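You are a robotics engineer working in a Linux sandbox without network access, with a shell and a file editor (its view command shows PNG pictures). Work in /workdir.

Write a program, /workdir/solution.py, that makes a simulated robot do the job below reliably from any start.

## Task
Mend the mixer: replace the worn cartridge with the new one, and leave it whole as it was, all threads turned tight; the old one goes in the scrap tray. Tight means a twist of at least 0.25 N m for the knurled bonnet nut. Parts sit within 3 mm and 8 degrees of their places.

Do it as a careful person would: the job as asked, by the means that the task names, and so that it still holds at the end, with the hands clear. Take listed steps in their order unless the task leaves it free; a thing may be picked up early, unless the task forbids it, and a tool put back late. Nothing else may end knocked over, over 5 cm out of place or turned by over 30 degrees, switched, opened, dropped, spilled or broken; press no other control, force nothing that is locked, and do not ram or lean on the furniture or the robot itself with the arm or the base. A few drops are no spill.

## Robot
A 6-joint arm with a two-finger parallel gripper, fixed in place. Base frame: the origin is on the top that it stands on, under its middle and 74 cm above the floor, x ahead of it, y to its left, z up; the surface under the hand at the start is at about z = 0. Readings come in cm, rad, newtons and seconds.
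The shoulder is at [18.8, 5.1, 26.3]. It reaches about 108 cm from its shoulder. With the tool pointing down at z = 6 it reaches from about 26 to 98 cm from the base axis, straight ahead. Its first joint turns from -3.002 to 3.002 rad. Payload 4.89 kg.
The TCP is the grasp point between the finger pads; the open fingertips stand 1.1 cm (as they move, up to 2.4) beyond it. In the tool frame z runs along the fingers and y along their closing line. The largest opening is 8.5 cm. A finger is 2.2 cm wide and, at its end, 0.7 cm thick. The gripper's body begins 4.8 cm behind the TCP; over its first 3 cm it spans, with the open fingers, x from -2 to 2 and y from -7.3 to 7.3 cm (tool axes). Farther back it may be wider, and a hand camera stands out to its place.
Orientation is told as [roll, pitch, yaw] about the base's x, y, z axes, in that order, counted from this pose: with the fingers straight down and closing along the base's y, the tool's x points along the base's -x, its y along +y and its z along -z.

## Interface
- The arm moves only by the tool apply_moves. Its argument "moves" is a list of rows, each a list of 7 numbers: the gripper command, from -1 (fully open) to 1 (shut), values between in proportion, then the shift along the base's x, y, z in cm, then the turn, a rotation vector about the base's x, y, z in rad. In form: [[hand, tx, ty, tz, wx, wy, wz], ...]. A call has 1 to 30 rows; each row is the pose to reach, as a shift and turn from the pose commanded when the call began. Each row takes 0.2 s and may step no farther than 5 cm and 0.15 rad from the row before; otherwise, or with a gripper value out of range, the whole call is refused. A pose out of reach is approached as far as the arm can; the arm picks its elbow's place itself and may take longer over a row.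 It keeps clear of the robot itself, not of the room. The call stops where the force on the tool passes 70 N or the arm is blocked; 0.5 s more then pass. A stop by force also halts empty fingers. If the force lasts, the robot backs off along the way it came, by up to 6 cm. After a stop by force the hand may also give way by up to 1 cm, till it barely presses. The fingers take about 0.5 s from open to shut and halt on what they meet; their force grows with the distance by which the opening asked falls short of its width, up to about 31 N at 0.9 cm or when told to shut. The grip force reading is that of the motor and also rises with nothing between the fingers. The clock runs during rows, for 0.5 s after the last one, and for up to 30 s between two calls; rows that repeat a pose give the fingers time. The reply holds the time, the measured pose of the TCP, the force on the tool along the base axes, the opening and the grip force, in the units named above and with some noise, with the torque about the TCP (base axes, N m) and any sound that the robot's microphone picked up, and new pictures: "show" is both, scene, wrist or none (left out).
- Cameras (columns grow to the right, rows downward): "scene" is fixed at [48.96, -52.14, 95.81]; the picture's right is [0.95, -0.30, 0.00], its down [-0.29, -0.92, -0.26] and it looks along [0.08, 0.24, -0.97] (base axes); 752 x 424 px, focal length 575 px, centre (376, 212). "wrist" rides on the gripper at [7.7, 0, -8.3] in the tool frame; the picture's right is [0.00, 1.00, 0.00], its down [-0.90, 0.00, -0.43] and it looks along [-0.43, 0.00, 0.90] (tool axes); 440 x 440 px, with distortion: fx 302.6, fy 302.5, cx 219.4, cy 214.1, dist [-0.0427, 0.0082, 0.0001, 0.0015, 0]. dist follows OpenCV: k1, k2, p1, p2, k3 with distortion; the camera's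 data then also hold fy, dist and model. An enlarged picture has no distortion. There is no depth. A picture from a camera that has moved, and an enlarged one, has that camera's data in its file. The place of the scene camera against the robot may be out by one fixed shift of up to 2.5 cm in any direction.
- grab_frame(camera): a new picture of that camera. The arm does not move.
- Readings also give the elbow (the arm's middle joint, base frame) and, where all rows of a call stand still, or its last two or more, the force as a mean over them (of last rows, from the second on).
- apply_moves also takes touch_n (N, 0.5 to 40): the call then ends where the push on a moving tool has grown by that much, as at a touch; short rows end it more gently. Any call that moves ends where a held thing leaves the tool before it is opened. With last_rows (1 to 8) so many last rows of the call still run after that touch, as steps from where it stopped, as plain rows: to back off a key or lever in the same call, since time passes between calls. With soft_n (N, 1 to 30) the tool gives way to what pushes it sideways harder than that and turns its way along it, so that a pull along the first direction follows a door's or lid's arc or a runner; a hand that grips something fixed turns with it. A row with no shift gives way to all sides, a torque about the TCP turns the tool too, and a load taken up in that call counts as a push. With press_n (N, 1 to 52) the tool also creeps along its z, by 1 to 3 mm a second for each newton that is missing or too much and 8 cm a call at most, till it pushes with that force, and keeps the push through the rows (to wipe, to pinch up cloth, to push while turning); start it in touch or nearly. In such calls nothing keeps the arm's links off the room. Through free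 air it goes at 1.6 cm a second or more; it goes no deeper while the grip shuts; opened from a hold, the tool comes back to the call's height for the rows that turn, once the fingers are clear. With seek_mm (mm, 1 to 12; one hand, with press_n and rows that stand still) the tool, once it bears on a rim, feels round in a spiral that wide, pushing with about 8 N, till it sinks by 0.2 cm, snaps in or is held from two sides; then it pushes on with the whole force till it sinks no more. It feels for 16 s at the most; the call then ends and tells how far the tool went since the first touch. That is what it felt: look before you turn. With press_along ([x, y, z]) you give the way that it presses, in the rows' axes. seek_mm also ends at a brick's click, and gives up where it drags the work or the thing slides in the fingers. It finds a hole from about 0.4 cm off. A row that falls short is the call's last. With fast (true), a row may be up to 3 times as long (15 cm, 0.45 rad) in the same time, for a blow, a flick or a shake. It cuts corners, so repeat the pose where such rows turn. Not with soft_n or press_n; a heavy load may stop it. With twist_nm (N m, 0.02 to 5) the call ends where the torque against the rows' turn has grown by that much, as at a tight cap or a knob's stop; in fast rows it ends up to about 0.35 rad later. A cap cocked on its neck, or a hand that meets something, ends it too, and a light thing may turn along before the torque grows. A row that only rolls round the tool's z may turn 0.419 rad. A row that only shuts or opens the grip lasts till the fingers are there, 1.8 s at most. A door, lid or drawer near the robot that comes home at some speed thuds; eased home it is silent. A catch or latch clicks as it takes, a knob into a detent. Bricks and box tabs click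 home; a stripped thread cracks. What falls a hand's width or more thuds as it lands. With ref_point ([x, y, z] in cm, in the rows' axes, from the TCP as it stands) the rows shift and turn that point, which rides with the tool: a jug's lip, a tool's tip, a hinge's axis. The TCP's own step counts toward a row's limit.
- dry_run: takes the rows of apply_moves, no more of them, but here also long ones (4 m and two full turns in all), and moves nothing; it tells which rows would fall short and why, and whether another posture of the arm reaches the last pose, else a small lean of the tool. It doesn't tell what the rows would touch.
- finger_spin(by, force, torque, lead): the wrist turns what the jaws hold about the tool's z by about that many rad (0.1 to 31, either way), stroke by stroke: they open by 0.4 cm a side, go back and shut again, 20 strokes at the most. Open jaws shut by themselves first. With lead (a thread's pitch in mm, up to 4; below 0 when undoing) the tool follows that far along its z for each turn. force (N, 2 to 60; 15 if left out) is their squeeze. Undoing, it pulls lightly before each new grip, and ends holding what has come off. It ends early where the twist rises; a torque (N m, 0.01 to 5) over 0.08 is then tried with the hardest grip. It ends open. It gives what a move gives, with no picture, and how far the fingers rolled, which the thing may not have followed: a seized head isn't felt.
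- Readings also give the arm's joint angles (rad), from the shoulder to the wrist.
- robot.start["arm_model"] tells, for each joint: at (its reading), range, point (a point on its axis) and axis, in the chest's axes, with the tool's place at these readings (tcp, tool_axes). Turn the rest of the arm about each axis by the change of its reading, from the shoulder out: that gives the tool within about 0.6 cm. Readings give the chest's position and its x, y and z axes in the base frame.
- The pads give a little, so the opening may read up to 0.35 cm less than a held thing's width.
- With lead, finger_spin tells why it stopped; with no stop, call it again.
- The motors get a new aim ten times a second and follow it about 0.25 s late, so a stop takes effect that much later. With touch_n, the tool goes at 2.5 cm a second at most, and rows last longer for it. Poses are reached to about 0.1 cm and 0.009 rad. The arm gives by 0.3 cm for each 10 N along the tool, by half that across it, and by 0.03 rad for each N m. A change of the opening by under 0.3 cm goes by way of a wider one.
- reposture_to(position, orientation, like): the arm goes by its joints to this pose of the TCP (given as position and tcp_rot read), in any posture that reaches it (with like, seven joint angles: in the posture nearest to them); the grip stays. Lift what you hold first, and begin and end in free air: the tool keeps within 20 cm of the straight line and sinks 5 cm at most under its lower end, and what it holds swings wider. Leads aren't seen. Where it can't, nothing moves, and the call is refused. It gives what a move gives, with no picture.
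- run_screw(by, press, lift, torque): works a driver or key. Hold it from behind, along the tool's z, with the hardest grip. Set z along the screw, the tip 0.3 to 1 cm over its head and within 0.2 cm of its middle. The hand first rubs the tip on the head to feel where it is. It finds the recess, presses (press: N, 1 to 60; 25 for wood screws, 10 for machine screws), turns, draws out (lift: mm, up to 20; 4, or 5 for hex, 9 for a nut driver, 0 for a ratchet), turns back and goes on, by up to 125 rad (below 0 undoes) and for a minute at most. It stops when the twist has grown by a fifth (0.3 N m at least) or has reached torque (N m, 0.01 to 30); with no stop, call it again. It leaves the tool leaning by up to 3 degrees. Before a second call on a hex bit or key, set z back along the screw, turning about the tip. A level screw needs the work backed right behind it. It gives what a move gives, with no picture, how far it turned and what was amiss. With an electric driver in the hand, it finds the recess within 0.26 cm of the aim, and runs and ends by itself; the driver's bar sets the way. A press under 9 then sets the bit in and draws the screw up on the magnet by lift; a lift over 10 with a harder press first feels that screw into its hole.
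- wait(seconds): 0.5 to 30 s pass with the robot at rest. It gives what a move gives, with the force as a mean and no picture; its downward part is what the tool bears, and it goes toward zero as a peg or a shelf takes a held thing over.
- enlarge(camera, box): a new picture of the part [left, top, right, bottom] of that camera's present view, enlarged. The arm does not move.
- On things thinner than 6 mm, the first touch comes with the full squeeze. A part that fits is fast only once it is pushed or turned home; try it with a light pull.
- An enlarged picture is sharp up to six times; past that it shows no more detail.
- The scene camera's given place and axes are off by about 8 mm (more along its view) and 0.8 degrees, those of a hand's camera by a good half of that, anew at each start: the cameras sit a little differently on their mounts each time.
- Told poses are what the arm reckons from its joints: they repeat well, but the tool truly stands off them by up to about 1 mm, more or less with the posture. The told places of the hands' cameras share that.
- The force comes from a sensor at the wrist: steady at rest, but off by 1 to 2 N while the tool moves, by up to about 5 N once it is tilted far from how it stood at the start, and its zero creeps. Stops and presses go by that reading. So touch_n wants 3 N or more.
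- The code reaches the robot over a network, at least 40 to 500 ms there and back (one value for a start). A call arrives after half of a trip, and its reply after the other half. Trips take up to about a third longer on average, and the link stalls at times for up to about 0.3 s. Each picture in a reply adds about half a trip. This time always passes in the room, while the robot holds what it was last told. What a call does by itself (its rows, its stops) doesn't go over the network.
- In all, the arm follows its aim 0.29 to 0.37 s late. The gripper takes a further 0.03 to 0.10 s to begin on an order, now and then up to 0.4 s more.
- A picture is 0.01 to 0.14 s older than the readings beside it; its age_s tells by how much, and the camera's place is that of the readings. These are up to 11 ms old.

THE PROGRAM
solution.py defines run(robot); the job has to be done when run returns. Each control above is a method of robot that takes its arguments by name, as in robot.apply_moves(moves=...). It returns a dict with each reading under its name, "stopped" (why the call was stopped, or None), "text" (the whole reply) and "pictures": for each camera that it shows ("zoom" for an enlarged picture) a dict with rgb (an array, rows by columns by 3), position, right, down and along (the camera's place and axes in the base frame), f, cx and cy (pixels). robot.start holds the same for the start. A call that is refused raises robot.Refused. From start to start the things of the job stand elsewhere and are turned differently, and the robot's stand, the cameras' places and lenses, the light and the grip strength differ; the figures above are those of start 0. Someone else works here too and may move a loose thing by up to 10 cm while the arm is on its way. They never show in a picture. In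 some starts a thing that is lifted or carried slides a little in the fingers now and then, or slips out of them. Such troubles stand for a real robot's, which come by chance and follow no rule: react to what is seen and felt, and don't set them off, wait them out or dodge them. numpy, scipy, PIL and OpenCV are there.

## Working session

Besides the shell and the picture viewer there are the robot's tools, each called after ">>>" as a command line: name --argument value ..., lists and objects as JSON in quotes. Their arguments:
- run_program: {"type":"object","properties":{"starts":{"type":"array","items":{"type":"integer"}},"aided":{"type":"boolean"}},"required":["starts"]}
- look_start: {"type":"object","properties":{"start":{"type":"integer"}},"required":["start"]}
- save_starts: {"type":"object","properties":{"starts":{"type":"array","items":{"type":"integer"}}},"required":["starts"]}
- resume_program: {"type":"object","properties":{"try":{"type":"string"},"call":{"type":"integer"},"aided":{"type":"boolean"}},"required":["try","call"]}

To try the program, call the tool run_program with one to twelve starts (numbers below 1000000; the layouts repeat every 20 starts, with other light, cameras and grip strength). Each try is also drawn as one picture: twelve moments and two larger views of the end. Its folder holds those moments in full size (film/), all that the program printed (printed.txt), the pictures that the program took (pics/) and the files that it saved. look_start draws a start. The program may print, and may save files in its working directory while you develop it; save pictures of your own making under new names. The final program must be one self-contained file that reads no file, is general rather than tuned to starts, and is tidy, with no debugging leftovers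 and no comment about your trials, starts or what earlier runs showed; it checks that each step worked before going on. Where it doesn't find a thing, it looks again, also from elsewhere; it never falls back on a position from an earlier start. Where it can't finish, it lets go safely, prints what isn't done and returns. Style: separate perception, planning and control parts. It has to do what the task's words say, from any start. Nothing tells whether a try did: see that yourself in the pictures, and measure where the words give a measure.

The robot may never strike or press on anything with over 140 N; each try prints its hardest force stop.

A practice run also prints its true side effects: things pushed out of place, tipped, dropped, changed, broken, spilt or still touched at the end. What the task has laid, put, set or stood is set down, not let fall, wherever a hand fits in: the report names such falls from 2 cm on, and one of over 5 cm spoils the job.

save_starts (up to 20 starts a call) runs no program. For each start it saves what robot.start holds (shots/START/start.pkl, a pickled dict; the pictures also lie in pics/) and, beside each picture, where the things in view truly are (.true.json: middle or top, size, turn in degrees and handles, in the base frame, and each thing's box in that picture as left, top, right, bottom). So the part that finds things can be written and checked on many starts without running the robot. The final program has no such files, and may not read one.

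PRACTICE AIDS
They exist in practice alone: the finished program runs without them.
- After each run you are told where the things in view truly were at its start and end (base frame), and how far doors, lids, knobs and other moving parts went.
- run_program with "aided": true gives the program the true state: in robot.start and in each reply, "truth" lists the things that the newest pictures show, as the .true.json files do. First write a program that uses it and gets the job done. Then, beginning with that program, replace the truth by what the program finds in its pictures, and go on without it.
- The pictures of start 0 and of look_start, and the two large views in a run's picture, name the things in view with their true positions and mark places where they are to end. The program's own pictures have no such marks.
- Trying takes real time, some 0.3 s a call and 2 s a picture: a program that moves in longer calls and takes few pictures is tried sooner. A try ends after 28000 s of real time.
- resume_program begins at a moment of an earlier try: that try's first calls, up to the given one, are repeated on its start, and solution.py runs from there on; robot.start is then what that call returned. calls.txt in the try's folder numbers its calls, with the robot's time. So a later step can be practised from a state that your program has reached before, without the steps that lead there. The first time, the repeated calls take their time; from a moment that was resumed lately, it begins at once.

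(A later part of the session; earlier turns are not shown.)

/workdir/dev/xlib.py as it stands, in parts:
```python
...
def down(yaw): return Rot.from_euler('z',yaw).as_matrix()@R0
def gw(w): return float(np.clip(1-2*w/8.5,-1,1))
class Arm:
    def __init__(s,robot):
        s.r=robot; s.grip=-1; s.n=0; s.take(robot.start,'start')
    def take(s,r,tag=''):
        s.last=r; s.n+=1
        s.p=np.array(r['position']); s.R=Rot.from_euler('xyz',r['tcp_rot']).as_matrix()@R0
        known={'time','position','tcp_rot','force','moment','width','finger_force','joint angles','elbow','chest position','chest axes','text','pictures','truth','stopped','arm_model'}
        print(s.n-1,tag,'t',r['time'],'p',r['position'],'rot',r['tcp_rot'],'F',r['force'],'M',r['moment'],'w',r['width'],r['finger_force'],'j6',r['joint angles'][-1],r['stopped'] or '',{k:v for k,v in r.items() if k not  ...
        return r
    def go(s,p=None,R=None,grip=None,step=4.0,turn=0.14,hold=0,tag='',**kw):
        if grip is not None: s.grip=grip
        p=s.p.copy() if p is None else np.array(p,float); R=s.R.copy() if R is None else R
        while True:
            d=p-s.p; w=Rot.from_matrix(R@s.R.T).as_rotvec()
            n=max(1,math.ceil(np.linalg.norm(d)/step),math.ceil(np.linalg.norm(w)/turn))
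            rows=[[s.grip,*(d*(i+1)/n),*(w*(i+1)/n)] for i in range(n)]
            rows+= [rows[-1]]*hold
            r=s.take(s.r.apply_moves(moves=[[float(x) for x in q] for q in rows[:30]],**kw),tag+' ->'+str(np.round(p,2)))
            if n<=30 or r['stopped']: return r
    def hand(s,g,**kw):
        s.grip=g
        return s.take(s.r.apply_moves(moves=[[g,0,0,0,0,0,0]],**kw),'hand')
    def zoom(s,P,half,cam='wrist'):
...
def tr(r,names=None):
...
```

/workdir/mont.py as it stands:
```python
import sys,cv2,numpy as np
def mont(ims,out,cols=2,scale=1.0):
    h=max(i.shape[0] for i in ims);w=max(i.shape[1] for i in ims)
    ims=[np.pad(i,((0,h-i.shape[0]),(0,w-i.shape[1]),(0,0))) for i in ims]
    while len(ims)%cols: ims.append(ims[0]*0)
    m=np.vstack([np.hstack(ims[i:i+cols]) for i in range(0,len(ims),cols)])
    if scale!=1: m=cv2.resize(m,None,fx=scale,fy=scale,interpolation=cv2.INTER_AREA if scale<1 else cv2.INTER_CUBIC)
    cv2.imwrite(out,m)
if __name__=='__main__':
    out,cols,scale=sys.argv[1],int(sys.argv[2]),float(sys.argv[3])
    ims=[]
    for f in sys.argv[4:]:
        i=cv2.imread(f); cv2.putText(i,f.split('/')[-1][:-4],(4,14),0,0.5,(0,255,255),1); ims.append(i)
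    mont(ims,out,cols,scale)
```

View /workdir/v/a.png

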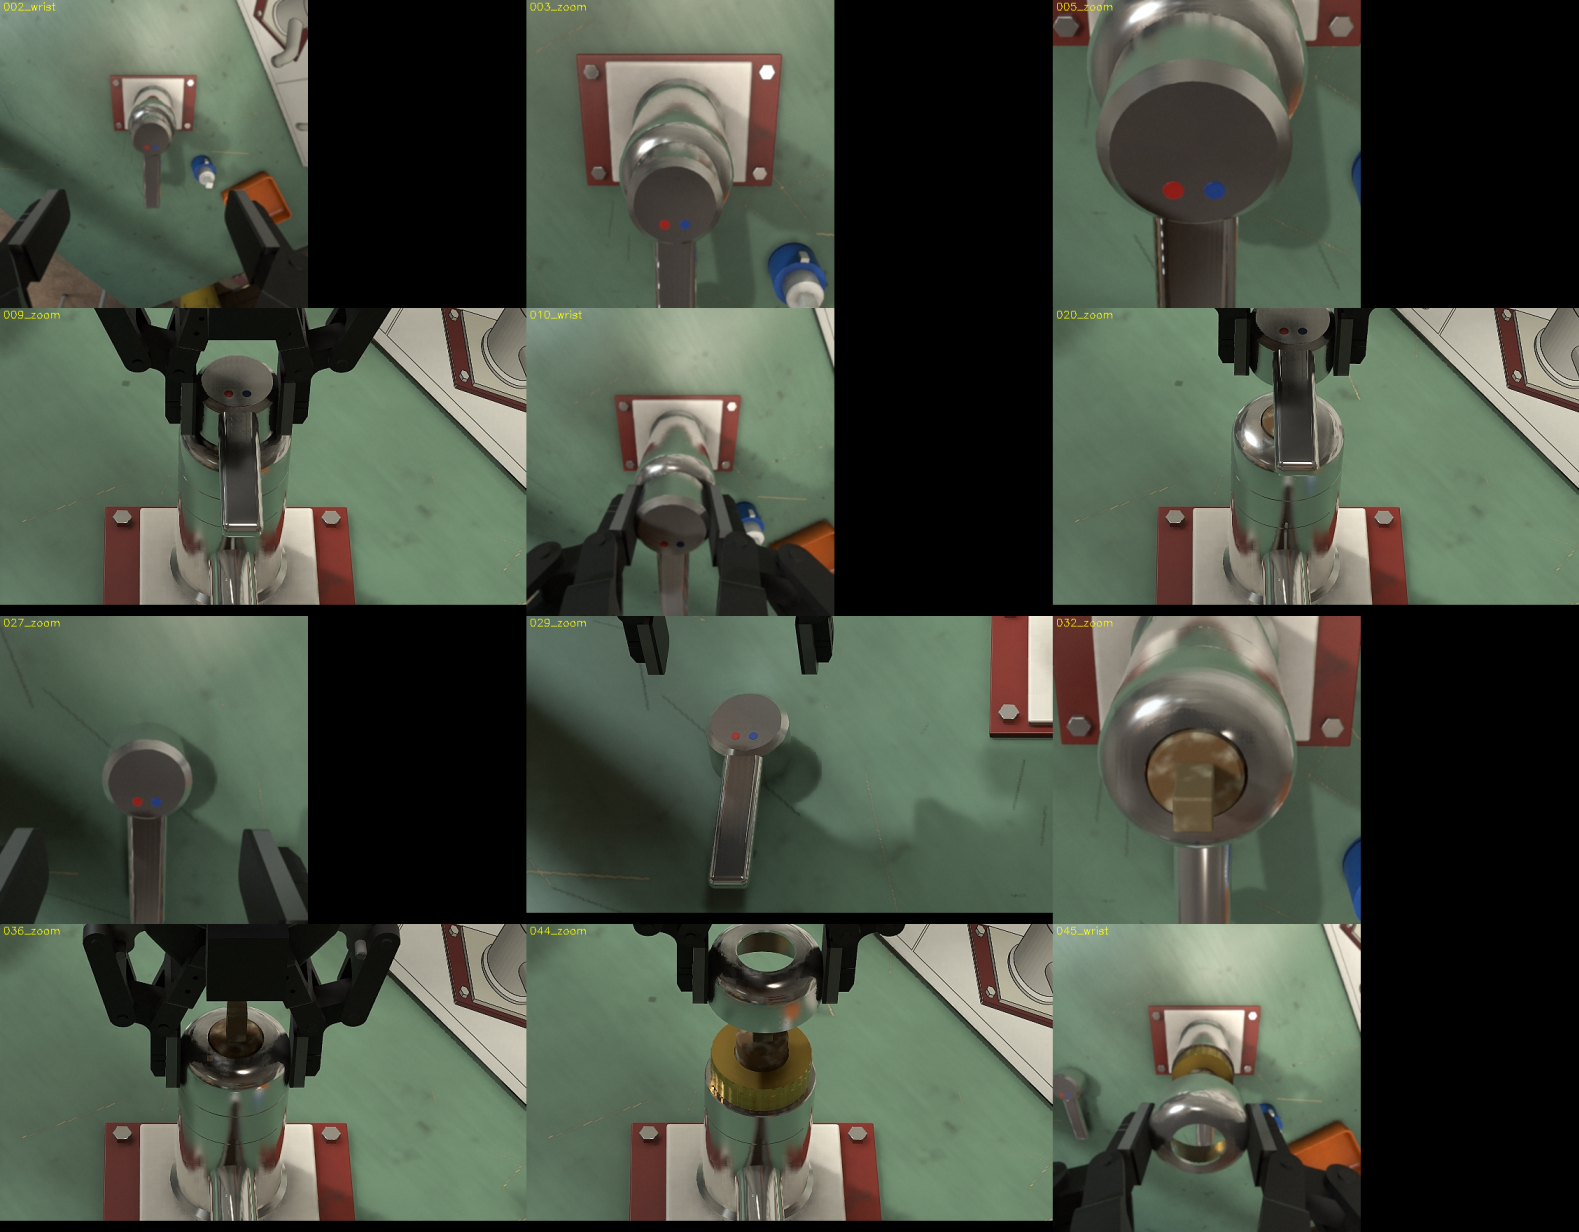

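```bash
cd /workdir; python3 - <<'EOF'
s=open('dev/xlib.py').read()
s=s.replace("s.take(robot.start,'start')","s.take(robot.start,'start'); s.cp=s.p.copy(); s.cR=s.R.copy()")
s=s.replace("p=s.p.copy() if p is None else np.array(p,float); R=s.R.copy() if R is None else R","p=s.cp.copy() if p is None else np.array(p,float); R=s.cR.copy() if R is None else R")
s=s.replace("d=p-s.p; w=Rot.from_matrix(R@s.R.T).as_rotvec()","d=p-s.cp; w=Rot.from_matrix(R@s.cR.T).as_rotvec()")
s=s.replace("            if n<=30 or r['stopped']: return r","""            if r['stopped'] or 'press_n' in kw or 'soft_n' in kw:
                if 'press_n' in kw or 'soft_n' in kw or np.linalg.norm(d)<1e-3: s.sync()
                else:
                    f=np.dot(s.p-s.cp,d)/np.dot(d,d); s.cp=s.cp+f*d; s.cR=Rot.from_rotvec(w*f).as_matrix()@s.cR
                return r
            f=min(1,30/n); s.cp=s.cp+f*d; s.cR=Rot.from_rotvec(w*f).as_matrix()@s.cR
            if n<=30: return r
    def sync(s): s.cp=s.p.copy(); s.cR=s.R.copy()""")
s=s.replace("{k:v for k,v in r.items() if k not in known}","{k:v for k,v in r.items() if k not in known and not k.startswith('joints') and not k.startswith('stopped')}")
open('dev/xlib.py','w').write(s)
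EOF
cat > dev/e2.py <<'EOF'
def run(robot):
    a=Arm(robot); a.grip=1
    a.scene=robot.grab_frame(camera='scene')['pictures']['scene']
    M=np.array([48.0,-24.2]); psi=math.radians(10-90)
    at=lambda z,P=M: [P[0],P[1],z]
    P1=M+np.array([-16,-8]);P2=M+np.array([-8,-17]);P3=M+np.array([-14,2])
    a.go(at(16.5,P2),down(psi))
    a.go(at(3.5,P2),down(psi))
    a.go(at(1,P2),down(psi),step=.3,touch_n=4)
    a.hand(gw(7))
    a.go(at(9,P2),down(psi))
    tr(a.zoom(at(1,P2),6))
    a.go(at(18,P2),down(psi),grip=-1)
    a.go(at(18),down(psi))
    (a.zoom(at(11),4))
    a.go(at(11.1),down(psi),grip=gw(6),step=1.5)
    a.hand(1)
    a.zoom(at(11),5,'scene')
    for i in range(4):
        r=a.take(robot.finger_spin(by=-8,force=30,lead=-1.5),'spin'); print(r['text']); a.sync()
        tr(a.zoom(at(11),5,'scene'))
        if r['finger_force']>5: break
EOF
cat dev/xlib.py dev/e2.py > solution.py; cat runs/003_start6/calls.txt | tail -4
```

```text
34 43.2 s apply_moves
35 47.3 s apply_moves
36 47.5 s enlarge
37 47.7 s grab_frame
```

>>> resume_program --try "003_start6" --call 35 --aided true

```text
start 6: the program ran to its end; ended at 296 s after 21 calls; force stops 0; side effects: none; picture: runs/004_start6/film.png
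truly, at the start (base frame, cm): new cartridge middle [57.8, -32.7, 3.3], turned -174.0 degrees; chrome dome middle [47.9, -24.2, 10.0], turned 10.0 degrees; mixer lever middle [48.5, -27.4, 12.8], turned 10.0 degrees; scrap tray top [69.5, -38.7, 0.4], turned -45.0 degrees
truly, at the end (base frame, cm): new cartridge middle [57.8, -32.7, 3.3], turned -174.0 degrees; knurled bonnet nut middle [47.9, -24.2, 10.1], turned 37.0 degrees; chrome dome middle [40.0, -41.1, 1.2], turned 10.0 degrees; mixer lever middle [32.4, -35.4, 1.3], turned 10.0 degrees; worn cartridge middle [48.0, -24.3, 10.1], turned 10.0 degrees; scrap tray top [69.5, -38.7, 0.4], turned -45.0 degrees; mixer leaflet middle [67.8, -8.0, 13.3], turned -47.0 degrees; scrap tray middle [69.5, -38.7, 1.3], turned -45.0 degrees; yellow lock ring middle [21.1, 7.6, 0.7], turned -45.0 degrees
, 10.8]}
      T {'name': 'chrome dome', 'centre': [40.0, -41.1, 1.2], 'size': [5.1, 5.1, 2.4], 'yaw': 10.0, 'tilt': 0, 'foot_top_z': [0.0, 2.5]}
      T {'name': 'mixer lever', 'centre': [32.4, -35.4, 1.3], 'size': [3.8, 10.3, 2.5], 'yaw': 10.0, 'tilt': 0, 'foot_top_z': [0.0, 2.5]}
      T {'name': 'worn cartridge', 'centre': [48.0, -24.3, 10.1], 'size': [3.5, 3.8, 6.5], 'yaw': 10.0, 'tilt': 0, 'foot_top_z': [6.8, 13.3]}
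      T {'name': 'scrap tray', 'top': [69.5, -38.7, 0.4], 'size': [10.4, 8.4], 'yaw': -45.0}
      T {'name': 'scrap tray', 'centre': [69.5, -38.7, 1.3], 'size': [11.0, 9.0, 2.5], 'yaw': -45.0, 'tilt': 0, 'foot_top_z': [0.0, 2.5]}
      T {'name': 'yellow lock ring', 'centre': [21.1, 7.6, 0.7], 'size': [3.3, 3.3, 1.4], 'yaw': -45.0, 'tilt': 0, 'foot_top_z': [0.0, 1.4]}
19 spin t 295.6 p [47.94, -24.2, 12.07] rot [0.003, -0.012, -1.723] F [-0.3, -0.1, 0.0] M [0.01, -0.08, -0.01] w 6.94 0.1 j6 0.923  {'mean force': [-0.23, -0.1, 0.02], 'fingers rolled': -7.994, 'strokes': 7}
time: 295.6
position: [47.94, -24.2, 12.07]
tcp_rot: [0.003, -0.012, -1.723]
force: [-0.3, -0.1, 0.0]
mean force: [-0.23, -0.1, 0.02]
moment: [0.01, -0.08, -0.01]
width: 6.94
finger_force: 0.1
joint angles: [-0.799, 0.29, 0.0, 2.187, 2.489, 1.578, 0.923]
elbow: [15.01, -8.21, 66.99]
chest position: [0.0, -0.01, 26.31]
chest axes: [[1.0, 0.0, 0.0], [0.0, 1.0, 0.0], [0.0, 0.0, 1.0]]
fingers rolled: -7.994
strokes: 7
      T {'name': 'new cartridge', 'centre': [57.8, -32.7, 3.3], 'size': [3.5, 3.8, 6.5], 'yaw': -174.0, 'tilt': 0, 'foot_top_z': [0.0, 6.5]}
      T {'name': 'knurled bonnet nut', 'centre': [47.9, -24.2, 10.1], 'size': [4.6, 4.6, 1.5], 'yaw': 37.0, 'tilt': 0, 'foot_top_z': [9.3, 10.8]}
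      T {'name': 'chrome dome', 'centre': [40.0, -41.1, 1.2], 'size': [5.1, 5.1, 2.4], 'yaw': 10.0, 'tilt': 0, 'foot_top_z': [0.0, 2.5]}
      T {'name': 'mixer lever', 'centre': [32.4, -35.4, 1.3], 'size': [3.8, 10.3, 2.5], 'yaw': 10.0, 'tilt': 0, 'foot_top_z': [0.0, 2.5]}
      T {'name': 'worn cartridge', 'centre': [48.0, -24.3, 10.1], 'size': [3.5, 3.8, 6.5], 'yaw': 10.0, 'tilt': 0, 'foot_top_z': [6.8, 13.3]}
      T {'name': 'scrap tray', 'top': [69.5, -38.7, 0.4], 'size': [10.4, 8.4], 'yaw': -45.0}
      T {'name': 'scrap tray', 'centre': [69.5, -38.7, 1.3], 'size': [11.0, 9.0, 2.5], 'yaw': -45.0, 'tilt': 0, 'foot_top_z': [0.0, 2.5]}
      T {'name': 'yellow lock ring', 'centre': [21.1, 7.6, 0.7], 'size': [3.3, 3.3, 1.4], 'yaw': -45.0, 'tilt': 0, 'foot_top_z': [0.0, 1.4]}
```

```bash
cd /workdir; grep -E "^[0-9]|bonnet" runs/004_start6/printed.txt ; python3 mont.py v/a.png 3 0.6 $(ls runs/004_start6/pics/*zoom.png )
```

```text
0 start t 47.3 p [47.93, -24.19, 16.53] rot [0.002, -0.004, -1.394] F [-0.3, -0.5, -1.0] M [0.04, -0.05, -0.01] w 5.12 40.3 j6 0.592  {'mean force': [-0.14, -0.37, -0.77]}
1  ->[ 40.  -41.2  16.5] t 49.4 p [40.02, -41.2, 16.49] rot [-0.004, 0.002, -1.401] F [-0.3, -0.4, -0.2] M [0.07, -0.03, -0.03] w 5.12 41.0 j6 0.269  
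2  ->[ 40.  -41.2   3.5] t 51.0 p [40.07, -41.18, 3.55] rot [-0.004, 0.0, -1.401] F [-0.2, -0.2, 0.0] M [0.02, -0.05, 0.0] w 5.12 40.5 j6 0.271  
3  ->[ 40.  -41.2   1. ] t 53.1 p [40.07, -41.18, 2.19] rot [-0.004, 0.0, -1.403] F [0.2, -0.3, 0.7] M [0.01, -0.03, 0.0] w 5.12 41.0 j6 0.271 stopped in row 7: the force on the tool changed by as much as was asked; the commanded pose now lies on the row's line, as far along as the tool got 
4 hand t 54.3 p [40.07, -41.18, 2.19] rot [-0.003, 0.0, -1.402] F [0.0, -0.5, 0.7] M [0.08, 0.0, 0.01] w 7.04 0.2 j6 0.271  {'mean force': [-0.03, -0.34, 0.66]}
5  ->[ 40.  -41.2   9. ] t 55.5 p [40.08, -41.18, 9.01] rot [-0.002, 0.0, -1.403] F [-0.1, -0.2, 0.3] M [0.01, -0.02, -0.03] w 7.04 0.0 j6 0.271  
      T {'name': 'knurled bonnet nut', 'centre': [47.9, -24.2, 9.6], 'size': [4.6, 4.6, 1.5], 'yaw': 10.0, 'tilt': 0, 'foot_top_z': [8.9, 10.4]}
7  ->[ 40.  -41.2  18. ] t 57.1 p [40.05, -41.2, 17.99] rot [-0.004, 0.0, -1.401] F [-0.5, -0.4, -0.4] M [0.04, -0.08, -0.03] w 8.51 0.0 j6 0.271  
8  ->[ 48.  -24.2  18. ] t 58.9 p [48.01, -24.16, 18.01] rot [-0.005, -0.002, -1.403] F [-0.4, -0.2, 0.5] M [0.03, -0.09, -0.02] w 8.51 0.1 j6 0.604  
10  ->[ 48.  -24.2  11.1] t 61.0 p [48.05, -24.24, 11.1] rot [-0.003, -0.001, -1.403] F [0.2, -0.1, 0.0] M [0.01, 0.05, 0.0] w 6.05 0.0 j6 0.6  
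11 hand t 62.9 p [47.97, -24.26, 11.12] rot [-0.005, -0.001, -1.403] F [-3.5, -1.5, 0.9] M [0.23, 0.14, -0.01] w 4.61 40.2 j6 0.6  {'mean force': [-2.95, -0.79, 0.69]}
13 spin t 102.6 p [47.98, -24.16, 11.26] rot [-0.01, 0.005, 0.314] F [-0.3, -0.7, 0.2] M [0.08, -0.07, -0.02] w 6.94 0.0 j6 -1.112  {'mean force': [-0.24, -0.74, 0.27], 'fingers rolled': -7.994, 'strokes': 4}
      T {'name': 'knurled bonnet nut', 'centre': [47.9, -24.2, 9.8], 'size': [4.6, 4.6, 1.5], 'yaw': 108.0, 'tilt': 0, 'foot_top_z': [9.1, 10.6]}
15 spin t 153.8 p [47.97, -24.17, 11.56] rot [-0.005, -0.014, -1.105] F [-0.1, -0.3, 0.6] M [0.04, -0.02, 0.0] w 6.94 0.0 j6 0.307  {'mean force': [-0.14, -0.41, 0.55], 'fingers rolled': -7.994, 'strokes': 5}
      T {'name': 'knurled bonnet nut', 'centre': [47.9, -24.2, 10.0], 'size': [4.6, 4.6, 1.5], 'yaw': -153.0, 'tilt': 0, 'foot_top_z': [9.3, 10.8]}
17 spin t 228.8 p [47.95, -24.18, 11.87] rot [0.014, -0.005, -2.498] F [-0.2, -0.7, 0.6] M [0.12, -0.05, -0.02] w 6.91 0.2 j6 1.698  {'mean force': [-0.23, -0.62, 0.77], 'fingers rolled': -7.994, 'strokes': 8}
      T {'name': 'knurled bonnet nut', 'centre': [47.9, -24.2, 10.1], 'size': [4.6, 4.6, 1.5], 'yaw': -114.0, 'tilt': 0, 'foot_top_z': [9.3, 10.8]}
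19 spin t 295.6 p [47.94, -24.2, 12.07] rot [0.003, -0.012, -1.723] F [-0.3, -0.1, 0.0] M [0.01, -0.08, -0.01] w 6.94 0.1 j6 0.923  {'mean force': [-0.23, -0.1, 0.02], 'fingers rolled': -7.994, 'strokes': 7}
      T {'name': 'knurled bonnet nut', 'centre': [47.9, -24.2, 10.1], 'size': [4.6, 4.6, 1.5], 'yaw': 37.0, 'tilt': 0, 'foot_top_z': [9.3, 10.8]}
```

View /workdir/v/a.png

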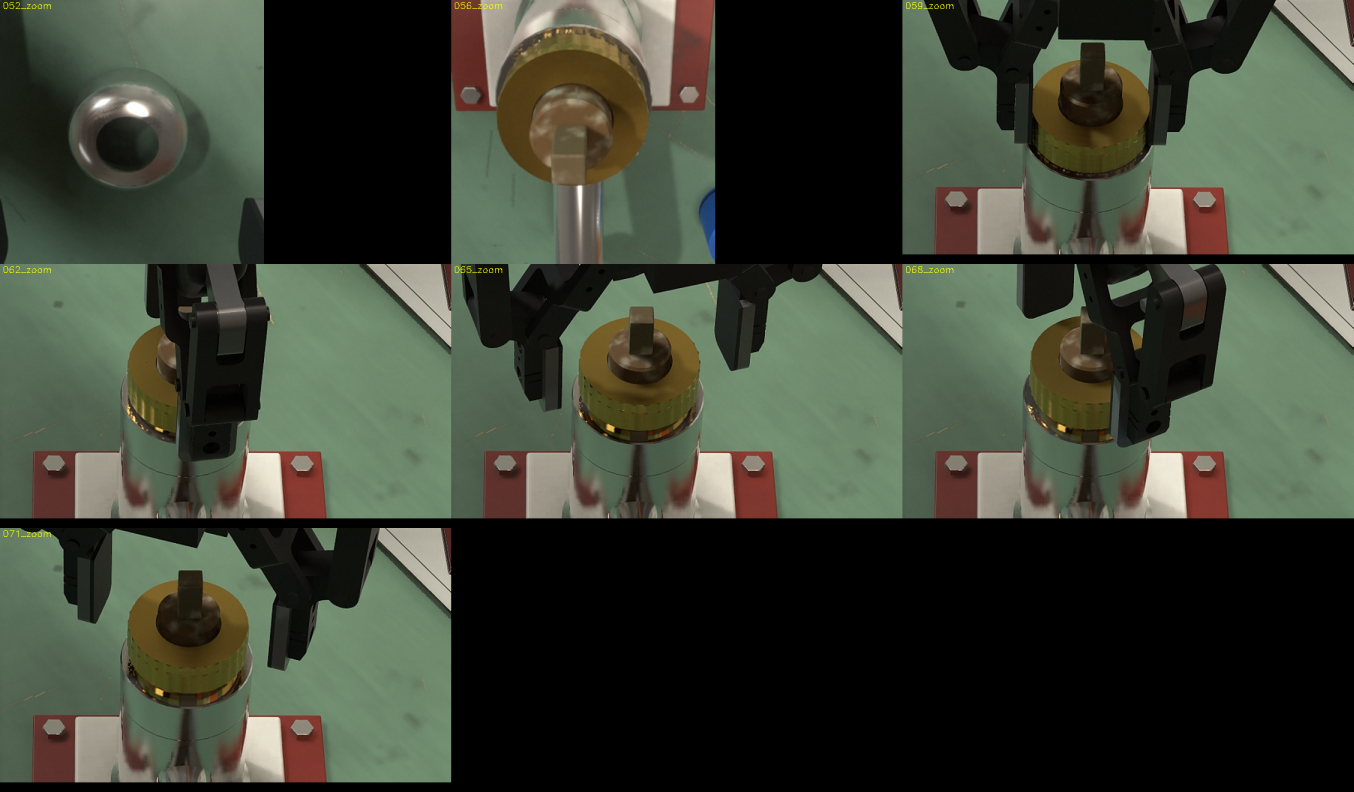

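```bash
cd /workdir; cat runs/004_start6/calls.txt | tail -14; cat > dev/e3.py <<'EOF'
def tt(r,name):
    for x in r.get('truth') or []:
        if name in x['name']: print('      T',{k:v for k,v in x.items() if k not in('box','boxes')}); return x
def run(robot):
    a=Arm(robot); a.grip=gw(6)
    a.scene=robot.grab_frame(camera='scene')['pictures']['scene']
    M=np.array([47.95,-24.22]); psi=math.radians(10-90)
    at=lambda z,P=M: [P[0],P[1],z]
    P1=M+np.array([-16,-8]);P2=M+np.array([-8,-17]);P3=M+np.array([-14,2])
    z=11.1; y=psi
    a.go(at(z),down(y))
    y=psi-1.5
    a.go(at(z),down(y),turn=.4)
    tot=0
    for k in range(5):
        a.hand(1)
        for d in ([.1,.1,.2,.6,1.5,2] if k==0 else [1.5,1.5,1.5]):
            y+=d; z+=d*.15/2/math.pi; tot+=d
            r=a.go(at(z),down(y),turn=.14,hold=2,tag=f'tot {tot:.1f}',show='scene'); tt(r,'nut')
        r=a.go(at(z+.3),down(y),hold=2,tag='pull',show='scene'); tt(r,'nut')
        if r['force'][2]>-3.5:
            r=a.go(at(z+1),down(y),step=.2,hold=2,touch_n=8,tag='pull',show='scene'); tt(r,'nut')
            if not r['stopped']: break
        a.go(at(z),down(y))
        a.hand(gw(6))
        for i in range(2):
            y-=2.25
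            a.go(at(z),down(y),turn=.4)
    a.go(at(16.5),down(y),step=1)
    a.go(at(16.5,P3),down(psi+1.5))
    a.go(at(4,P3),down(psi))
    a.go(at(1,P3),down(psi),step=.3,touch_n=4)
    a.hand(gw(7))
    a.go(at(9,P3),down(psi))
    tr(a.zoom(at(1,P3),6))
    a.go(at(18,P3),down(psi),grip=-1)
    a.go(at(18),down(psi))
    (a.zoom(at(11),4))
    a.zoom(at(11),5,'scene')
EOF
cat dev/xlib.py dev/e3.py > solution.py
```

```text
43 57.1 s apply_moves
44 58.9 s apply_moves
45 59.1 s enlarge
46 61.0 s apply_moves
47 62.9 s apply_moves
48 63.0 s enlarge
49 102.6 s finger_spin
50 102.9 s enlarge
51 153.8 s finger_spin
52 153.9 s enlarge
53 228.8 s finger_spin
54 229.0 s enlarge
55 295.6 s finger_spin
56 295.7 s enlarge
```

>>> resume_program --try "004_start6" --call 46 --aided true

```text
start 6: the program ran to its end; ended at 182 s after 59 calls; force stops 0; side effects: none; picture: runs/005_start6/film.png
truly, at the start (base frame, cm): new cartridge middle [57.8, -32.7, 3.3], turned -174.0 degrees; chrome dome middle [47.9, -24.2, 10.0], turned 10.0 degrees; mixer lever middle [48.5, -27.4, 12.8], turned 10.0 degrees; scrap tray top [69.5, -38.7, 0.4], turned -45.0 degrees
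truly, at the end (base frame, cm): new cartridge middle [57.8, -32.7, 3.3], turned -174.0 degrees; knurled bonnet nut middle [33.9, -22.2, 0.8], turned 49.0 degrees; chrome dome middle [40.0, -41.1, 1.2], turned 10.0 degrees; mixer lever middle [32.4, -35.4, 1.3], turned 10.0 degrees; worn cartridge middle [48.0, -24.3, 10.1], turned 10.0 degrees; scrap tray top [69.5, -38.7, 0.4], turned -45.0 degrees; mixer leaflet middle [67.8, -8.0, 13.3], turned -47.0 degrees; scrap tray middle [69.5, -38.7, 1.3], turned -45.0 degrees
tilt': 0, 'foot_top_z': [10.4, 11.9]}
48  ->[ 47.95 -24.22  16.5 ] t 167.1 p [47.91, -24.18, 16.53] rot [0.002, 0.002, 1.606] F [-0.7, -0.3, -0.4] M [0.04, -0.14, -0.02] w 4.67 39.9 j6 -2.409  
49  ->[ 33.95 -22.22  16.5 ] t 170.1 p [33.9, -22.2, 16.49] rot [0.005, 0.004, 0.107] F [-0.2, -0.6, -0.8] M [0.1, -0.06, 0.01] w 4.67 40.8 j6 -1.162  
50  ->[ 33.95 -22.22   4.  ] t 173.1 p [33.95, -22.22, 4.05] rot [0.002, 0.002, -1.391] F [-0.4, -0.2, -0.2] M [0.03, -0.06, 0.0] w 4.67 40.7 j6 0.332  
51  ->[ 33.95 -22.22   1.  ] t 175.4 p [33.95, -22.22, 2.28] rot [0.002, 0.003, -1.389] F [0.6, -1.4, 1.8] M [0.03, -0.03, 0.02] w 4.67 41.0 j6 0.332 stopped in row 8: the force on the tool changed by as much as was asked; the commanded pose now lies on the row's line, as far along as the tool got 
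52 hand t 176.6 p [33.95, -22.21, 2.29] rot [0.002, 0.003, -1.389] F [0.0, -0.5, 1.0] M [0.07, -0.05, -0.01] w 7.01 0.1 j6 0.332  {'mean force': [-0.07, -0.44, 0.98]}
53  ->[ 33.95 -22.22   9.  ] t 177.8 p [33.95, -22.21, 9.04] rot [0.003, 0.002, -1.389] F [0.3, -0.2, 0.1] M [0.03, 0.03, -0.03] w 7.01 0.1 j6 0.332  
      T {'name': 'new cartridge', 'centre': [57.8, -32.7, 3.3], 'size': [3.5, 3.8, 6.5], 'yaw': -174.0, 'tilt': 0, 'foot_top_z': [0.0, 6.5]}
      T {'name': 'knurled bonnet nut', 'centre': [33.9, -22.2, 0.8], 'size': [4.6, 4.6, 1.5], 'yaw': 49.0, 'tilt': 0, 'foot_top_z': [0.0, 1.5]}
      T {'name': 'chrome dome', 'centre': [40.0, -41.1, 1.2], 'size': [5.1, 5.1, 2.4], 'yaw': 10.0, 'tilt': 0, 'foot_top_z': [0.0, 2.5]}
      T {'name': 'mixer lever', 'centre': [32.4, -35.4, 1.3], 'size': [3.8, 10.3, 2.5], 'yaw': 10.0, 'tilt': 0, 'foot_top_z': [0.0, 2.5]}
      T {'name': 'worn cartridge', 'centre': [48.0, -24.3, 10.1], 'size': [3.5, 3.8, 6.5], 'yaw': 10.0, 'tilt': 0, 'foot_top_z': [6.8, 13.3]}
      T {'name': 'scrap tray', 'top': [69.5, -38.7, 0.4], 'size': [10.4, 8.4], 'yaw': -45.0}
      T {'name': 'yellow lock ring', 'centre': [21.1, 7.6, 0.7], 'size': [3.3, 3.3, 1.4], 'yaw': -45.0, 'tilt': 0, 'foot_top_z': [0.0, 1.4]}
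      T {'name': 'scrap tray', 'centre': [69.5, -38.7, 1.3], 'size': [11.0, 9.0, 2.5], 'yaw': -45.0, 'tilt': 0, 'foot_top_z': [0.0, 2.5]}
55  ->[ 33.95 -22.22  18.  ] t 179.5 p [33.92, -22.15, 18.01] rot [0.002, 0.002, -1.398] F [-0.5, -1.1, -0.2] M [0.18, -0.07, -0.01] w 8.51 0.0 j6 0.34  
56  ->[ 47.95 -24.22  18.  ] t 181.1 p [47.92, -24.21, 18.01] rot [-0.002, 0.004, -1.398] F [-0.4, 0.0, 0.3] M [-0.02, -0.07, -0.02] w 8.51 0.1 j6 0.593
```

```bash
cd /workdir; grep -E "^[0-9]|bonnet" runs/005_start6/printed.txt | cut -c1-220 | sed "s/'name': 'knurled bonnet nut', //;s/'size': [^]]*]//" ; python3 mont.py v/a.png 3 0.8 $(ls runs/005_start6/pics/*zoom.png )
```

```text
0 start t 61.0 p [48.05, -24.24, 11.1] rot [-0.004, 0.0, -1.403] F [0.2, -0.1, 0.0] M [0.01, 0.05, 0.0] w 6.05 0.0 j6 0.6  
1  ->[ 47.95 -24.22  11.1 ] t 62.2 p [47.93, -24.25, 11.11] rot [-0.004, 0.0, -1.393] F [0.2, -0.2, 0.1] M [0.04, 0.02, 0.01] w 6.05 0.0 j6 0.59  
2  ->[ 47.95 -24.22  11.1 ] t 63.9 p [47.93, -24.22, 11.09] rot [0.0, 0.0, -2.896] F [-0.2, -0.5, 0.6] M [0.05, -0.02, 0.0] w 6.05 0.1 j6 2.091  
3 hand t 65.8 p [47.92, -24.18, 11.14] rot [0.0, 0.0, -2.896] F [0.1, -0.9, 1.7] M [0.35, 0.08, -0.01] w 4.64 40.6 j6 2.091  {'mean force': [-0.44, -0.48, 1.24]}
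4 tot 0.1 ->[ 47.95 -24.22  11.1 ] t 67.2 p [47.92, -24.19, 11.14] rot [0.0, 0.0, -2.798] F [0.9, -1.9, -0.1] M [0.13, -0.05, -0.01] w 4.64 40.2 j6 1.993  {'mean force': [-0.27, -0.7, 0.78]}
      T {'centre': [47.9, -24.2, 9.6], , 'yaw': 16.0, 'tilt': 0, 'foot_top_z': [8.9, 10.4]}
5 tot 0.2 ->[ 47.95 -24.22  11.1 ] t 68.7 p [47.92, -24.19, 11.14] rot [0.0, 0.0, -2.693] F [0.5, -1.2, 1.0] M [0.32, 0.17, -0.05] w 4.64 40.6 j6 1.888  {'mean force': [-0.03, -0.91, 1.15]}
      T {'centre': [47.9, -24.2, 9.6], , 'yaw': 22.0, 'tilt': 0, 'foot_top_z': [8.9, 10.4]}
6 tot 0.4 ->[ 47.95 -24.22  11.11] t 70.4 p [47.93, -24.2, 11.14] rot [0.0, 0.0, -2.491] F [-0.8, 0.0, 0.7] M [-0.14, -0.18, -0.02] w 4.64 39.6 j6 1.688  {'mean force': [0.13, -0.31, 1.08]}
      T {'centre': [47.9, -24.2, 9.6], , 'yaw': 34.0, 'tilt': 0, 'foot_top_z': [8.9, 10.4]}
7 tot 1.0 ->[ 47.95 -24.22  11.12] t 72.7 p [47.95, -24.21, 11.16] rot [0.0, 0.002, -1.897] F [0.8, -1.0, 0.4] M [0.02, 0.09, -0.02] w 4.64 40.4 j6 1.093  {'mean force': [0.05, -0.58, 1.07]}
      T {'centre': [47.9, -24.2, 9.6], , 'yaw': 68.0, 'tilt': 0, 'foot_top_z': [8.9, 10.4]}
8 tot 2.5 ->[ 47.95 -24.22  11.16] t 76.2 p [47.98, -24.2, 11.18] rot [0.004, -0.002, -0.387] F [3.2, -0.2, 0.3] M [0.19, -0.17, -0.06] w 4.64 40.6 j6 -0.417  {'mean force': [2.84, 0.61, 0.44]}
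      T {'centre': [47.9, -24.2, 9.7], , 'yaw': 155.0, 'tilt': 0, 'foot_top_z': [8.9, 10.4]}
9 tot 4.5 ->[ 47.95 -24.22  11.21] t 80.5 p [47.96, -24.16, 11.22] rot [0.002, 0.0, 1.604] F [-0.2, -0.2, 0.2] M [0.0, -0.13, 0.01] w 4.64 39.5 j6 -2.407  {'mean force': [-0.15, -0.38, 0.51]}
      T {'centre': [47.9, -24.2, 9.7], , 'yaw': -91.0, 'tilt': 0, 'foot_top_z': [9.0, 10.5]}
10 pull ->[ 47.95 -24.22  11.51] t 82.0 p [47.96, -24.16, 11.22] rot [0.0, -0.002, 1.604] F [0.4, -0.9, -5.5] M [0.06, -0.01, 0.0] w 4.64 39.3 j6 -2.407  {'mean force': [0.5, -1.07, -4.96]}
      T {'centre': [47.9, -24.2, 9.7], , 'yaw': -91.0, 'tilt': 0, 'foot_top_z': [9.0, 10.5]}
11  ->[ 47.95 -24.22  11.21] t 83.1 p [47.96, -24.16, 11.23] rot [0.0, 0.0, 1.604] F [-1.1, 0.8, 0.6] M [0.05, 0.01, -0.05] w 4.64 40.0 j6 -2.407  
12 hand t 84.7 p [47.96, -24.16, 11.22] rot [0.0, 0.0, 1.604] F [0.0, -0.4, 0.1] M [0.07, 0.0, -0.01] w 6.08 0.1 j6 -2.407  {'mean force': [-0.2, -0.15, 0.14]}
13  ->[ 47.95 -24.22  11.21] t 86.7 p [47.95, -24.16, 11.21] rot [-0.002, 0.0, -0.644] F [0.3, -0.3, 0.2] M [0.04, 0.03, -0.03] w 6.08 0.1 j6 -0.159  
14  ->[ 47.95 -24.22  11.21] t 88.7 p [47.96, -24.22, 11.18] rot [0.003, 0.0, -2.892] F [-0.2, -0.1, 0.6] M [0.0, -0.04, -0.02] w 6.08 0.0 j6 2.089  
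15 hand t 90.6 p [47.95, -24.18, 11.18] rot [0.003, 0.001, -2.892] F [-0.3, -1.1, 0.5] M [0.2, -0.09, 0.02] w 4.67 40.9 j6 2.089  {'mean force': [-0.32, -0.36, 0.81]}
16 tot 6.0 ->[ 47.95 -24.22  11.24] t 94.0 p [47.95, -24.19, 11.21] rot [0.002, 0.002, -1.394] F [0.5, -0.9, 0.2] M [0.02, -0.01, 0.01] w 4.67 40.3 j6 0.59  {'mean force': [-0.33, -0.44, 0.3]}
      T {'centre': [47.9, -24.2, 9.8], , 'yaw': -5.0, 'tilt': 0, 'foot_top_z': [9.0, 10.5]}
17 tot 7.5 ->[ 47.95 -24.22  11.28] t 97.5 p [47.96, -24.2, 11.25] rot [0.003, 0.001, 0.107] F [-0.3, -0.4, 0.9] M [0.06, -0.04, -0.05] w 4.67 40.7 j6 -0.911  {'mean force': [-0.24, -0.71, 0.77]}
      T {'centre': [47.9, -24.2, 9.8], , 'yaw': 81.0, 'tilt': 0, 'foot_top_z': [9.0, 10.5]}
18 tot 9.0 ->[ 47.95 -24.22  11.31] t 101.0 p [47.96, -24.19, 11.28] rot [0.002, 0.002, 1.606] F [0.7, -0.8, 0.3] M [0.09, 0.15, -0.05] w 4.67 40.1 j6 -2.409  {'mean force': [-0.1, -0.28, 0.45]}
      T {'centre': [47.9, -24.2, 9.8], , 'yaw': 167.0, 'tilt': 0, 'foot_top_z': [9.1, 10.6]}
19 pull ->[ 47.95 -24.22  11.61] t 102.5 p [47.96, -24.19, 11.28] rot [0.002, 0.0, 1.606] F [1.6, -2.0, -10.3] M [-0.1, -0.18, 0.02] w 4.67 40.2 j6 -2.409  {'mean force': [1.22, -1.78, -8.06]}
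      T {'centre': [47.9, -24.2, 9.8], , 'yaw': 167.0, 'tilt': 0, 'foot_top_z': [9.1, 10.6]}
20  ->[ 47.95 -24.22  11.31] t 103.7 p [47.96, -24.19, 11.28] rot [0.002, 0.002, 1.606] F [-1.4, 0.9, -0.7] M [-0.04, -0.17, 0.02] w 4.67 40.3 j6 -2.409  
21 hand t 104.9 p [47.96, -24.19, 11.28] rot [0.002, 0.002, 1.606] F [0.2, -0.2, 0.6] M [0.03, 0.0, -0.02] w 6.02 0.0 j6 -2.409  {'mean force': [-0.25, -0.11, 0.4]}
22  ->[ 47.95 -24.22  11.31] t 106.9 p [47.94, -24.18, 11.38] rot [0.0, 0.002, -0.647] F [0.4, -0.4, 0.0] M [0.06, 0.03, -0.01] w 6.02 0.1 j6 -0.155  
23  ->[ 47.95 -24.22  11.31] t 109.0 p [47.95, -24.18, 11.36] rot [-0.003, 0.0, -2.899] F [0.0, 0.2, 0.5] M [-0.04, -0.01, -0.02] w 6.02 0.0 j6 2.094  
24 hand t 110.9 p [47.95, -24.2, 11.38] rot [-0.001, 0.0, -2.899] F [-0.4, 0.0, 4.7] M [0.27, 0.13, -0.07] w 4.67 40.4 j6 2.094  {'mean force': [-0.4, 0.08, 2.75]}
25 tot 10.5 ->[ 47.95 -24.22  11.35] t 114.3 p [47.95, -24.19, 11.42] rot [-0.002, 0.002, -1.393] F [0.0, 0.1, 0.7] M [-0.05, -0.02, -0.02] w 4.67 40.5 j6 0.59  {'mean force': [0.01, -0.23, 1.07]}
      T {'centre': [47.9, -24.2, 9.9], , 'yaw': -107.0, 'tilt': 0, 'foot_top_z': [9.1, 10.6]}
26 tot 12.0 ->[ 47.95 -24.22  11.39] t 117.8 p [47.97, -24.18, 11.43] rot [0.0, 0.002, 0.104] F [-0.3, -0.2, 0.4] M [0.03, -0.04, -0.04] w 4.67 40.0 j6 -0.908  {'mean force': [-0.2, -0.38, 0.39]}
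      T {'centre': [47.9, -24.2, 9.9], , 'yaw': -21.0, 'tilt': 0, 'foot_top_z': [9.2, 10.7]}
27 tot 13.5 ->[ 47.95 -24.22  11.42] t 121.3 p [47.97, -24.19, 11.46] rot [-0.002, 0.0, 1.605] F [-0.2, -0.5, 1.0] M [0.07, -0.03, -0.06] w 4.67 40.6 j6 -2.41  {'mean force': [0.01, -0.52, 0.62]}
      T {'centre': [47.9, -24.2, 9.9], , 'yaw': 65.0, 'tilt': 0, 'foot_top_z': [9.2, 10.7]}
28 pull ->[ 47.95 -24.22  11.72] t 122.8 p [47.97, -24.19, 11.46] rot [-0.002, 0.0, 1.605] F [0.5, -1.1, -5.4] M [0.05, -0.03, -0.04] w 4.67 39.8 j6 -2.409  {'mean force': [0.67, -1.26, -4.8]}
      T {'centre': [47.9, -24.2, 9.9], , 'yaw': 65.0, 'tilt': 0, 'foot_top_z': [9.2, 10.7]}
29  ->[ 47.95 -24.22  11.42] t 123.9 p [47.97, -24.19, 11.46] rot [-0.002, 0.0, 1.605] F [-0.5, -0.2, 0.4] M [0.09, 0.02, -0.05] w 4.67 40.7 j6 -2.409  
30 hand t 125.1 p [47.97, -24.19, 11.46] rot [-0.002, 0.0, 1.605] F [0.0, -0.5, 0.5] M [0.05, 0.01, -0.02] w 6.08 0.0 j6 -2.409  {'mean force': [-0.07, -0.59, 0.62]}
31  ->[ 47.95 -24.22  11.42] t 127.2 p [47.96, -24.18, 11.44] rot [0.002, 0.002, -0.648] F [0.1, -0.7, 0.4] M [0.08, -0.02, -0.03] w 6.08 0.0 j6 -0.157  
32  ->[ 47.95 -24.22  11.42] t 129.2 p [47.96, -24.19, 11.43] rot [0.0, 0.0, -2.896] F [-0.1, -0.3, 0.1] M [0.04, -0.01, -0.03] w 6.08 0.0 j6 2.093  
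33 hand t 131.0 p [47.95, -24.19, 11.46] rot [-0.002, 0.002, -2.896] F [-0.2, -0.6, 0.5] M [0.07, -0.05, -0.02] w 4.67 40.9 j6 2.091  {'mean force': [0.03, -0.6, 0.6]}
34 tot 15.0 ->[ 47.95 -24.22  11.46] t 134.4 p [47.97, -24.2, 11.5] rot [-0.002, 0.002, -1.393] F [0.1, 0.0, 0.4] M [-0.01, -0.01, -0.01] w 4.67 40.1 j6 0.59  {'mean force': [0.06, -0.35, 0.36]}
      T {'centre': [47.9, -24.2, 10.0], , 'yaw': 151.0, 'tilt': 0, 'foot_top_z': [9.2, 10.7]}
35 tot 16.5 ->[ 47.95 -24.22  11.49] t 137.9 p [47.99, -24.18, 11.53] rot [-0.002, 0.002, 0.105] F [-0.1, -0.2, 0.2] M [0.02, -0.02, -0.05] w 4.67 40.8 j6 -0.908  {'mean force': [0.04, 0.0, 0.24]}
      T {'centre': [47.9, -24.2, 10.0], , 'yaw': -124.0, 'tilt': 0, 'foot_top_z': [9.3, 10.8]}
36 tot 18.0 ->[ 47.95 -24.22  11.53] t 141.5 p [47.95, -24.16, 11.58] rot [-0.002, 0.002, 1.606] F [0.1, -0.4, 0.1] M [0.05, 0.02, -0.05] w 4.67 39.8 j6 -2.409  {'mean force': [0.02, -0.48, 0.26]}
      T {'centre': [47.9, -24.2, 10.0], , 'yaw': -38.0, 'tilt': 0, 'foot_top_z': [9.3, 10.8]}
37 pull ->[ 47.95 -24.22  11.83] t 143.0 p [47.95, -24.16, 11.58] rot [-0.002, 0.002, 1.606] F [1.2, -1.3, -9.2] M [0.04, 0.03, -0.03] w 4.67 40.3 j6 -2.409  {'mean force': [1.29, -1.58, -7.54]}
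      T {'centre': [47.9, -24.2, 10.1], , 'yaw': -38.0, 'tilt': 0, 'foot_top_z': [9.3, 10.8]}
38  ->[ 47.95 -24.22  11.53] t 144.1 p [47.95, -24.16, 11.58] rot [-0.002, 0.002, 1.606] F [-0.5, 0.2, -0.6] M [0.08, 0.05, -0.03] w 4.67 40.0 j6 -2.409  
39 hand t 145.3 p [47.95, -24.16, 11.58] rot [-0.002, 0.002, 1.606] F [0.2, -0.3, 0.3] M [0.04, 0.02, -0.02] w 6.02 0.0 j6 -2.409  {'mean force': [0.06, -0.36, 0.05]}
40  ->[ 47.95 -24.22  11.53] t 147.4 p [47.94, -24.15, 11.57] rot [0.002, 0.002, -0.644] F [0.1, 0.2, 0.1] M [-0.05, 0.01, 0.0] w 6.02 0.1 j6 -0.161  
41  ->[ 47.95 -24.22  11.53] t 149.5 p [47.94, -24.15, 11.55] rot [0.0, 0.001, -2.897] F [0.1, -0.3, 0.5] M [0.04, 0.0, 0.0] w 6.02 0.1 j6 2.094  
42 hand t 151.4 p [47.95, -24.17, 11.58] rot [0.0, 0.001, -2.897] F [0.1, -0.2, 0.4] M [0.0, 0.01, 0.0] w 4.67 40.3 j6 2.094  {'mean force': [0.11, -0.43, 0.53]}
43 tot 19.5 ->[ 47.95 -24.22  11.57] t 154.8 p [47.94, -24.17, 11.6] rot [0.0, 0.002, -1.393] F [0.4, -0.1, 0.2] M [-0.04, 0.03, -0.01] w 4.67 40.5 j6 0.59  {'mean force': [-0.13, -0.18, 0.24]}
      T {'centre': [47.9, -24.2, 10.1], , 'yaw': 49.0, 'tilt': 0, 'foot_top_z': [9.3, 10.8]}
44 tot 21.0 ->[ 47.95 -24.22  11.6 ] t 158.3 p [47.92, -24.17, 11.6] rot [0.0, 0.002, 0.103] F [-0.1, -0.2, 0.3] M [0.01, -0.04, -0.01] w 4.67 40.3 j6 -0.906  {'mean force': [-0.22, -0.38, 0.36]}
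      T {'centre': [47.9, -24.2, 10.1], , 'yaw': 134.0, 'tilt': 0, 'foot_top_z': [9.3, 10.8]}
45 tot 22.5 ->[ 47.95 -24.22  11.64] t 161.8 p [47.92, -24.17, 11.7] rot [0.002, 0.0, 1.606] F [0.1, -0.1, -0.2] M [0.02, -0.01, -0.02] w 4.67 40.9 j6 -2.409  {'mean force': [0.01, -0.25, -0.35]}
      T {'centre': [47.9, -24.2, 10.2], , 'yaw': -140.0, 'tilt': 0, 'foot_top_z': [9.4, 10.9]}
46 pull ->[ 47.95 -24.22  11.94] t 163.2 p [47.93, -24.18, 11.98] rot [0.002, 0.0, 1.606] F [-0.4, -0.2, -0.5] M [0.02, -0.09, -0.04] w 4.67 40.4 j6 -2.409  {'mean force': [-0.41, -0.09, -0.6]}
      T {'centre': [47.9, -24.2, 10.4], , 'yaw': -140.0, 'tilt': 0, 'foot_top_z': [9.7, 11.2]}
47 pull ->[ 47.95 -24.22  12.64] t 165.3 p [47.93, -24.18, 12.64] rot [0.002, 0.0, 1.606] F [-0.2, -0.2, -1.0] M [0.03, -0.05, -0.03] w 4.67 40.4 j6 -2.409  {'mean force': [-0.23, -0.21, -0.96]}
      T {'centre': [47.9, -24.2, 11.1], , 'yaw': -140.0, 'tilt': 0, 'foot_top_z': [10.4, 11.9]}
48  ->[ 47.95 -24.22  16.5 ] t 167.1 p [47.91, -24.18, 16.53] rot [0.002, 0.002, 1.606] F [-0.7, -0.3, -0.4] M [0.04, -0.14, -0.02] w 4.67 39.9 j6 -2.409  
49  ->[ 33.95 -22.22  16.5 ] t 170.1 p [33.9, -22.2, 16.49] rot [0.005, 0.004, 0.107] F [-0.2, -0.6, -0.8] M [0.1, -0.06, 0.01] w 4.67 40.8 j6 -1.162  
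50  ->[ 33.95 -22.22   4.  ] t 173.1 p [33.95, -22.22, 4.05] rot [0.002, 0.002, -1.391] F [-0.4, -0.2, -0.2] M [0.03, -0.06, 0.0] w 4.67 40.7 j6 0.332  
51  ->[ 33.95 -22.22   1.  ] t 175.4 p [33.95, -22.22, 2.28] rot [0.002, 0.003, -1.389] F [0.6, -1.4, 1.8] M [0.03, -0.03, 0.02] w 4.67 41.0 j6 0.332 stopped in row 8: the force on the tool changed by as much as was aske
52 hand t 176.6 p [33.95, -22.21, 2.29] rot [0.002, 0.003, -1.389] F [0.0, -0.5, 1.0] M [0.07, -0.05, -0.01] w 7.01 0.1 j6 0.332  {'mean force': [-0.07, -0.44, 0.98]}
53  ->[ 33.95 -22.22   9.  ] t 177.8 p [33.95, -22.21, 9.04] rot [0.003, 0.002, -1.389] F [0.3, -0.2, 0.1] M [0.03, 0.03, -0.03] w 7.01 0.1 j6 0.332  
      T {'centre': [33.9, -22.2, 0.8], , 'yaw': 49.0, 'tilt': 0, 'foot_top_z': [0.0, 1.5]}
55  ->[ 33.95 -22.22  18.  ] t 179.5 p [33.92, -22.15, 18.01] rot [0.002, 0.002, -1.398] F [-0.5, -1.1, -0.2] M [0.18, -0.07, -0.01] w 8.51 0.0 j6 0.34  
56  ->[ 47.95 -24.22  18.  ] t 181.1 p [47.92, -24.21, 18.01] rot [-0.002, 0.004, -1.398] F [-0.4, 0.0, 0.3] M [-0.02, -0.07, -0.02] w 8.51 0.1 j6 0.593  
```

```bash
cd /workdir; cat runs/005_start6/calls.txt | tail -2; python3 - <<'EOF'
s=open('dev/xlib.py').read()
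import re
i=s.index("        print(s.n-1,tag"); j=s.index("\n",i)
s=s[:i]+"""        ex={k:v for k,v in r.items() if k not in known and not k.startswith('joints') and not k.startswith('stopped') and k!='mean force'}
        if not tag.startswith('q'): print(s.n-1,tag,'p',*r['position'],'r',*r['tcp_rot'],'F',*r.get('mean force',r['force']),'M',*r['moment'],'w',r['width'],r['finger_force'],(r['stopped'] or '')[:50],ex or '')"""+s[j:]
s+='''
def tt(r,name):
    for x in r.get('truth') or []:
        if name in x['name'] and 'centre' in x: print('      T',name,*x['centre'],'yaw',x['yaw'],'tilt',x['tilt'],*x['foot_top_z']); return x
'''
open('dev/xlib.py','w').write(s)
EOF
cat > dev/e4.py <<'EOF'
def run(robot):
    a=Arm(robot); a.grip=-1
    a.scene=robot.grab_frame(camera='scene')['pictures']['scene']
    M=np.array([47.95,-24.19]); psi=math.radians(10-90)
    at=lambda z,P=M: [P[0],P[1],z]
    TR=np.array([69.5,-38.7]); cy=math.radians(-174-90); C=np.array([57.8,-32.7])-0.15*np.array([math.cos(cy),math.sin(cy)])
    a.go(at(12.6),down(psi),grip=gw(4),step=1.5,tag='q')
    a.hand(1)
    a.zoom(at(11),5,'scene')
    for z in (12.9,13.3,14,15,16,17.5):
        a.go(at(z),down(psi),step=.3,hold=2)
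    tt(a.zoom(at(11),5,'scene'),'worn')
    a.zoom(at(13),4)
    a.go(at(17.5,TR),down(psi),tag='q')
    a.go(at(8,TR),down(psi),tag='q')
    a.go(at(4,TR),down(psi),step=.3,touch_n=4)
    a.hand(gw(5))
    a.go(at(18,TR),down(psi),tag='q')
    a.zoom(at(2,TR),7)
    a.go(at(18),down(psi),grip=-1,tag='q')
    a.go(at(15),down(psi),tag='q')
    a.zoom(at(9.5),3.5)
    a.zoom(at(9),4,'scene')
    a.go(at(18),down(psi),tag='q')
    cy=(cy+math.pi)%(2*math.pi)-math.pi
    a.go(at(18,C),down(cy),tag='q')
    a.go(at(12,C),down(cy),tag='q')
    a.zoom(at(3,C),4)
    a.zoom(at(3,C),4,'scene')
    a.go(at(7.3,C),down(cy-math.pi/2),grip=gw(3),tag='q')
    a.hand(1)
    tt(a.zoom(at(3,C),4,'scene'),'new')
    a.hand(gw(3))
    a.go(at(7.3,C),down(cy),tag='q')
    a.hand(1)
    tt(a.zoom(at(3,C),4),'new')
    a.go(at(19,C),down(cy),tag='q')
    a.go(at(19),down(psi),tag='q')
    a.go(at(17.8),down(psi))
    tt(a.zoom(at(11),5,'scene'),'new')
    a.zoom(at(11),4)
    a.go(at(13.5),down(psi),step=.2,touch_n=5)
    tt(a.zoom(at(11),5,'scene'),'new')
EOF
cat dev/xlib.py dev/e4.py > solution.py
```

```text
104 181.3 s enlarge
105 181.5 s enlarge
```

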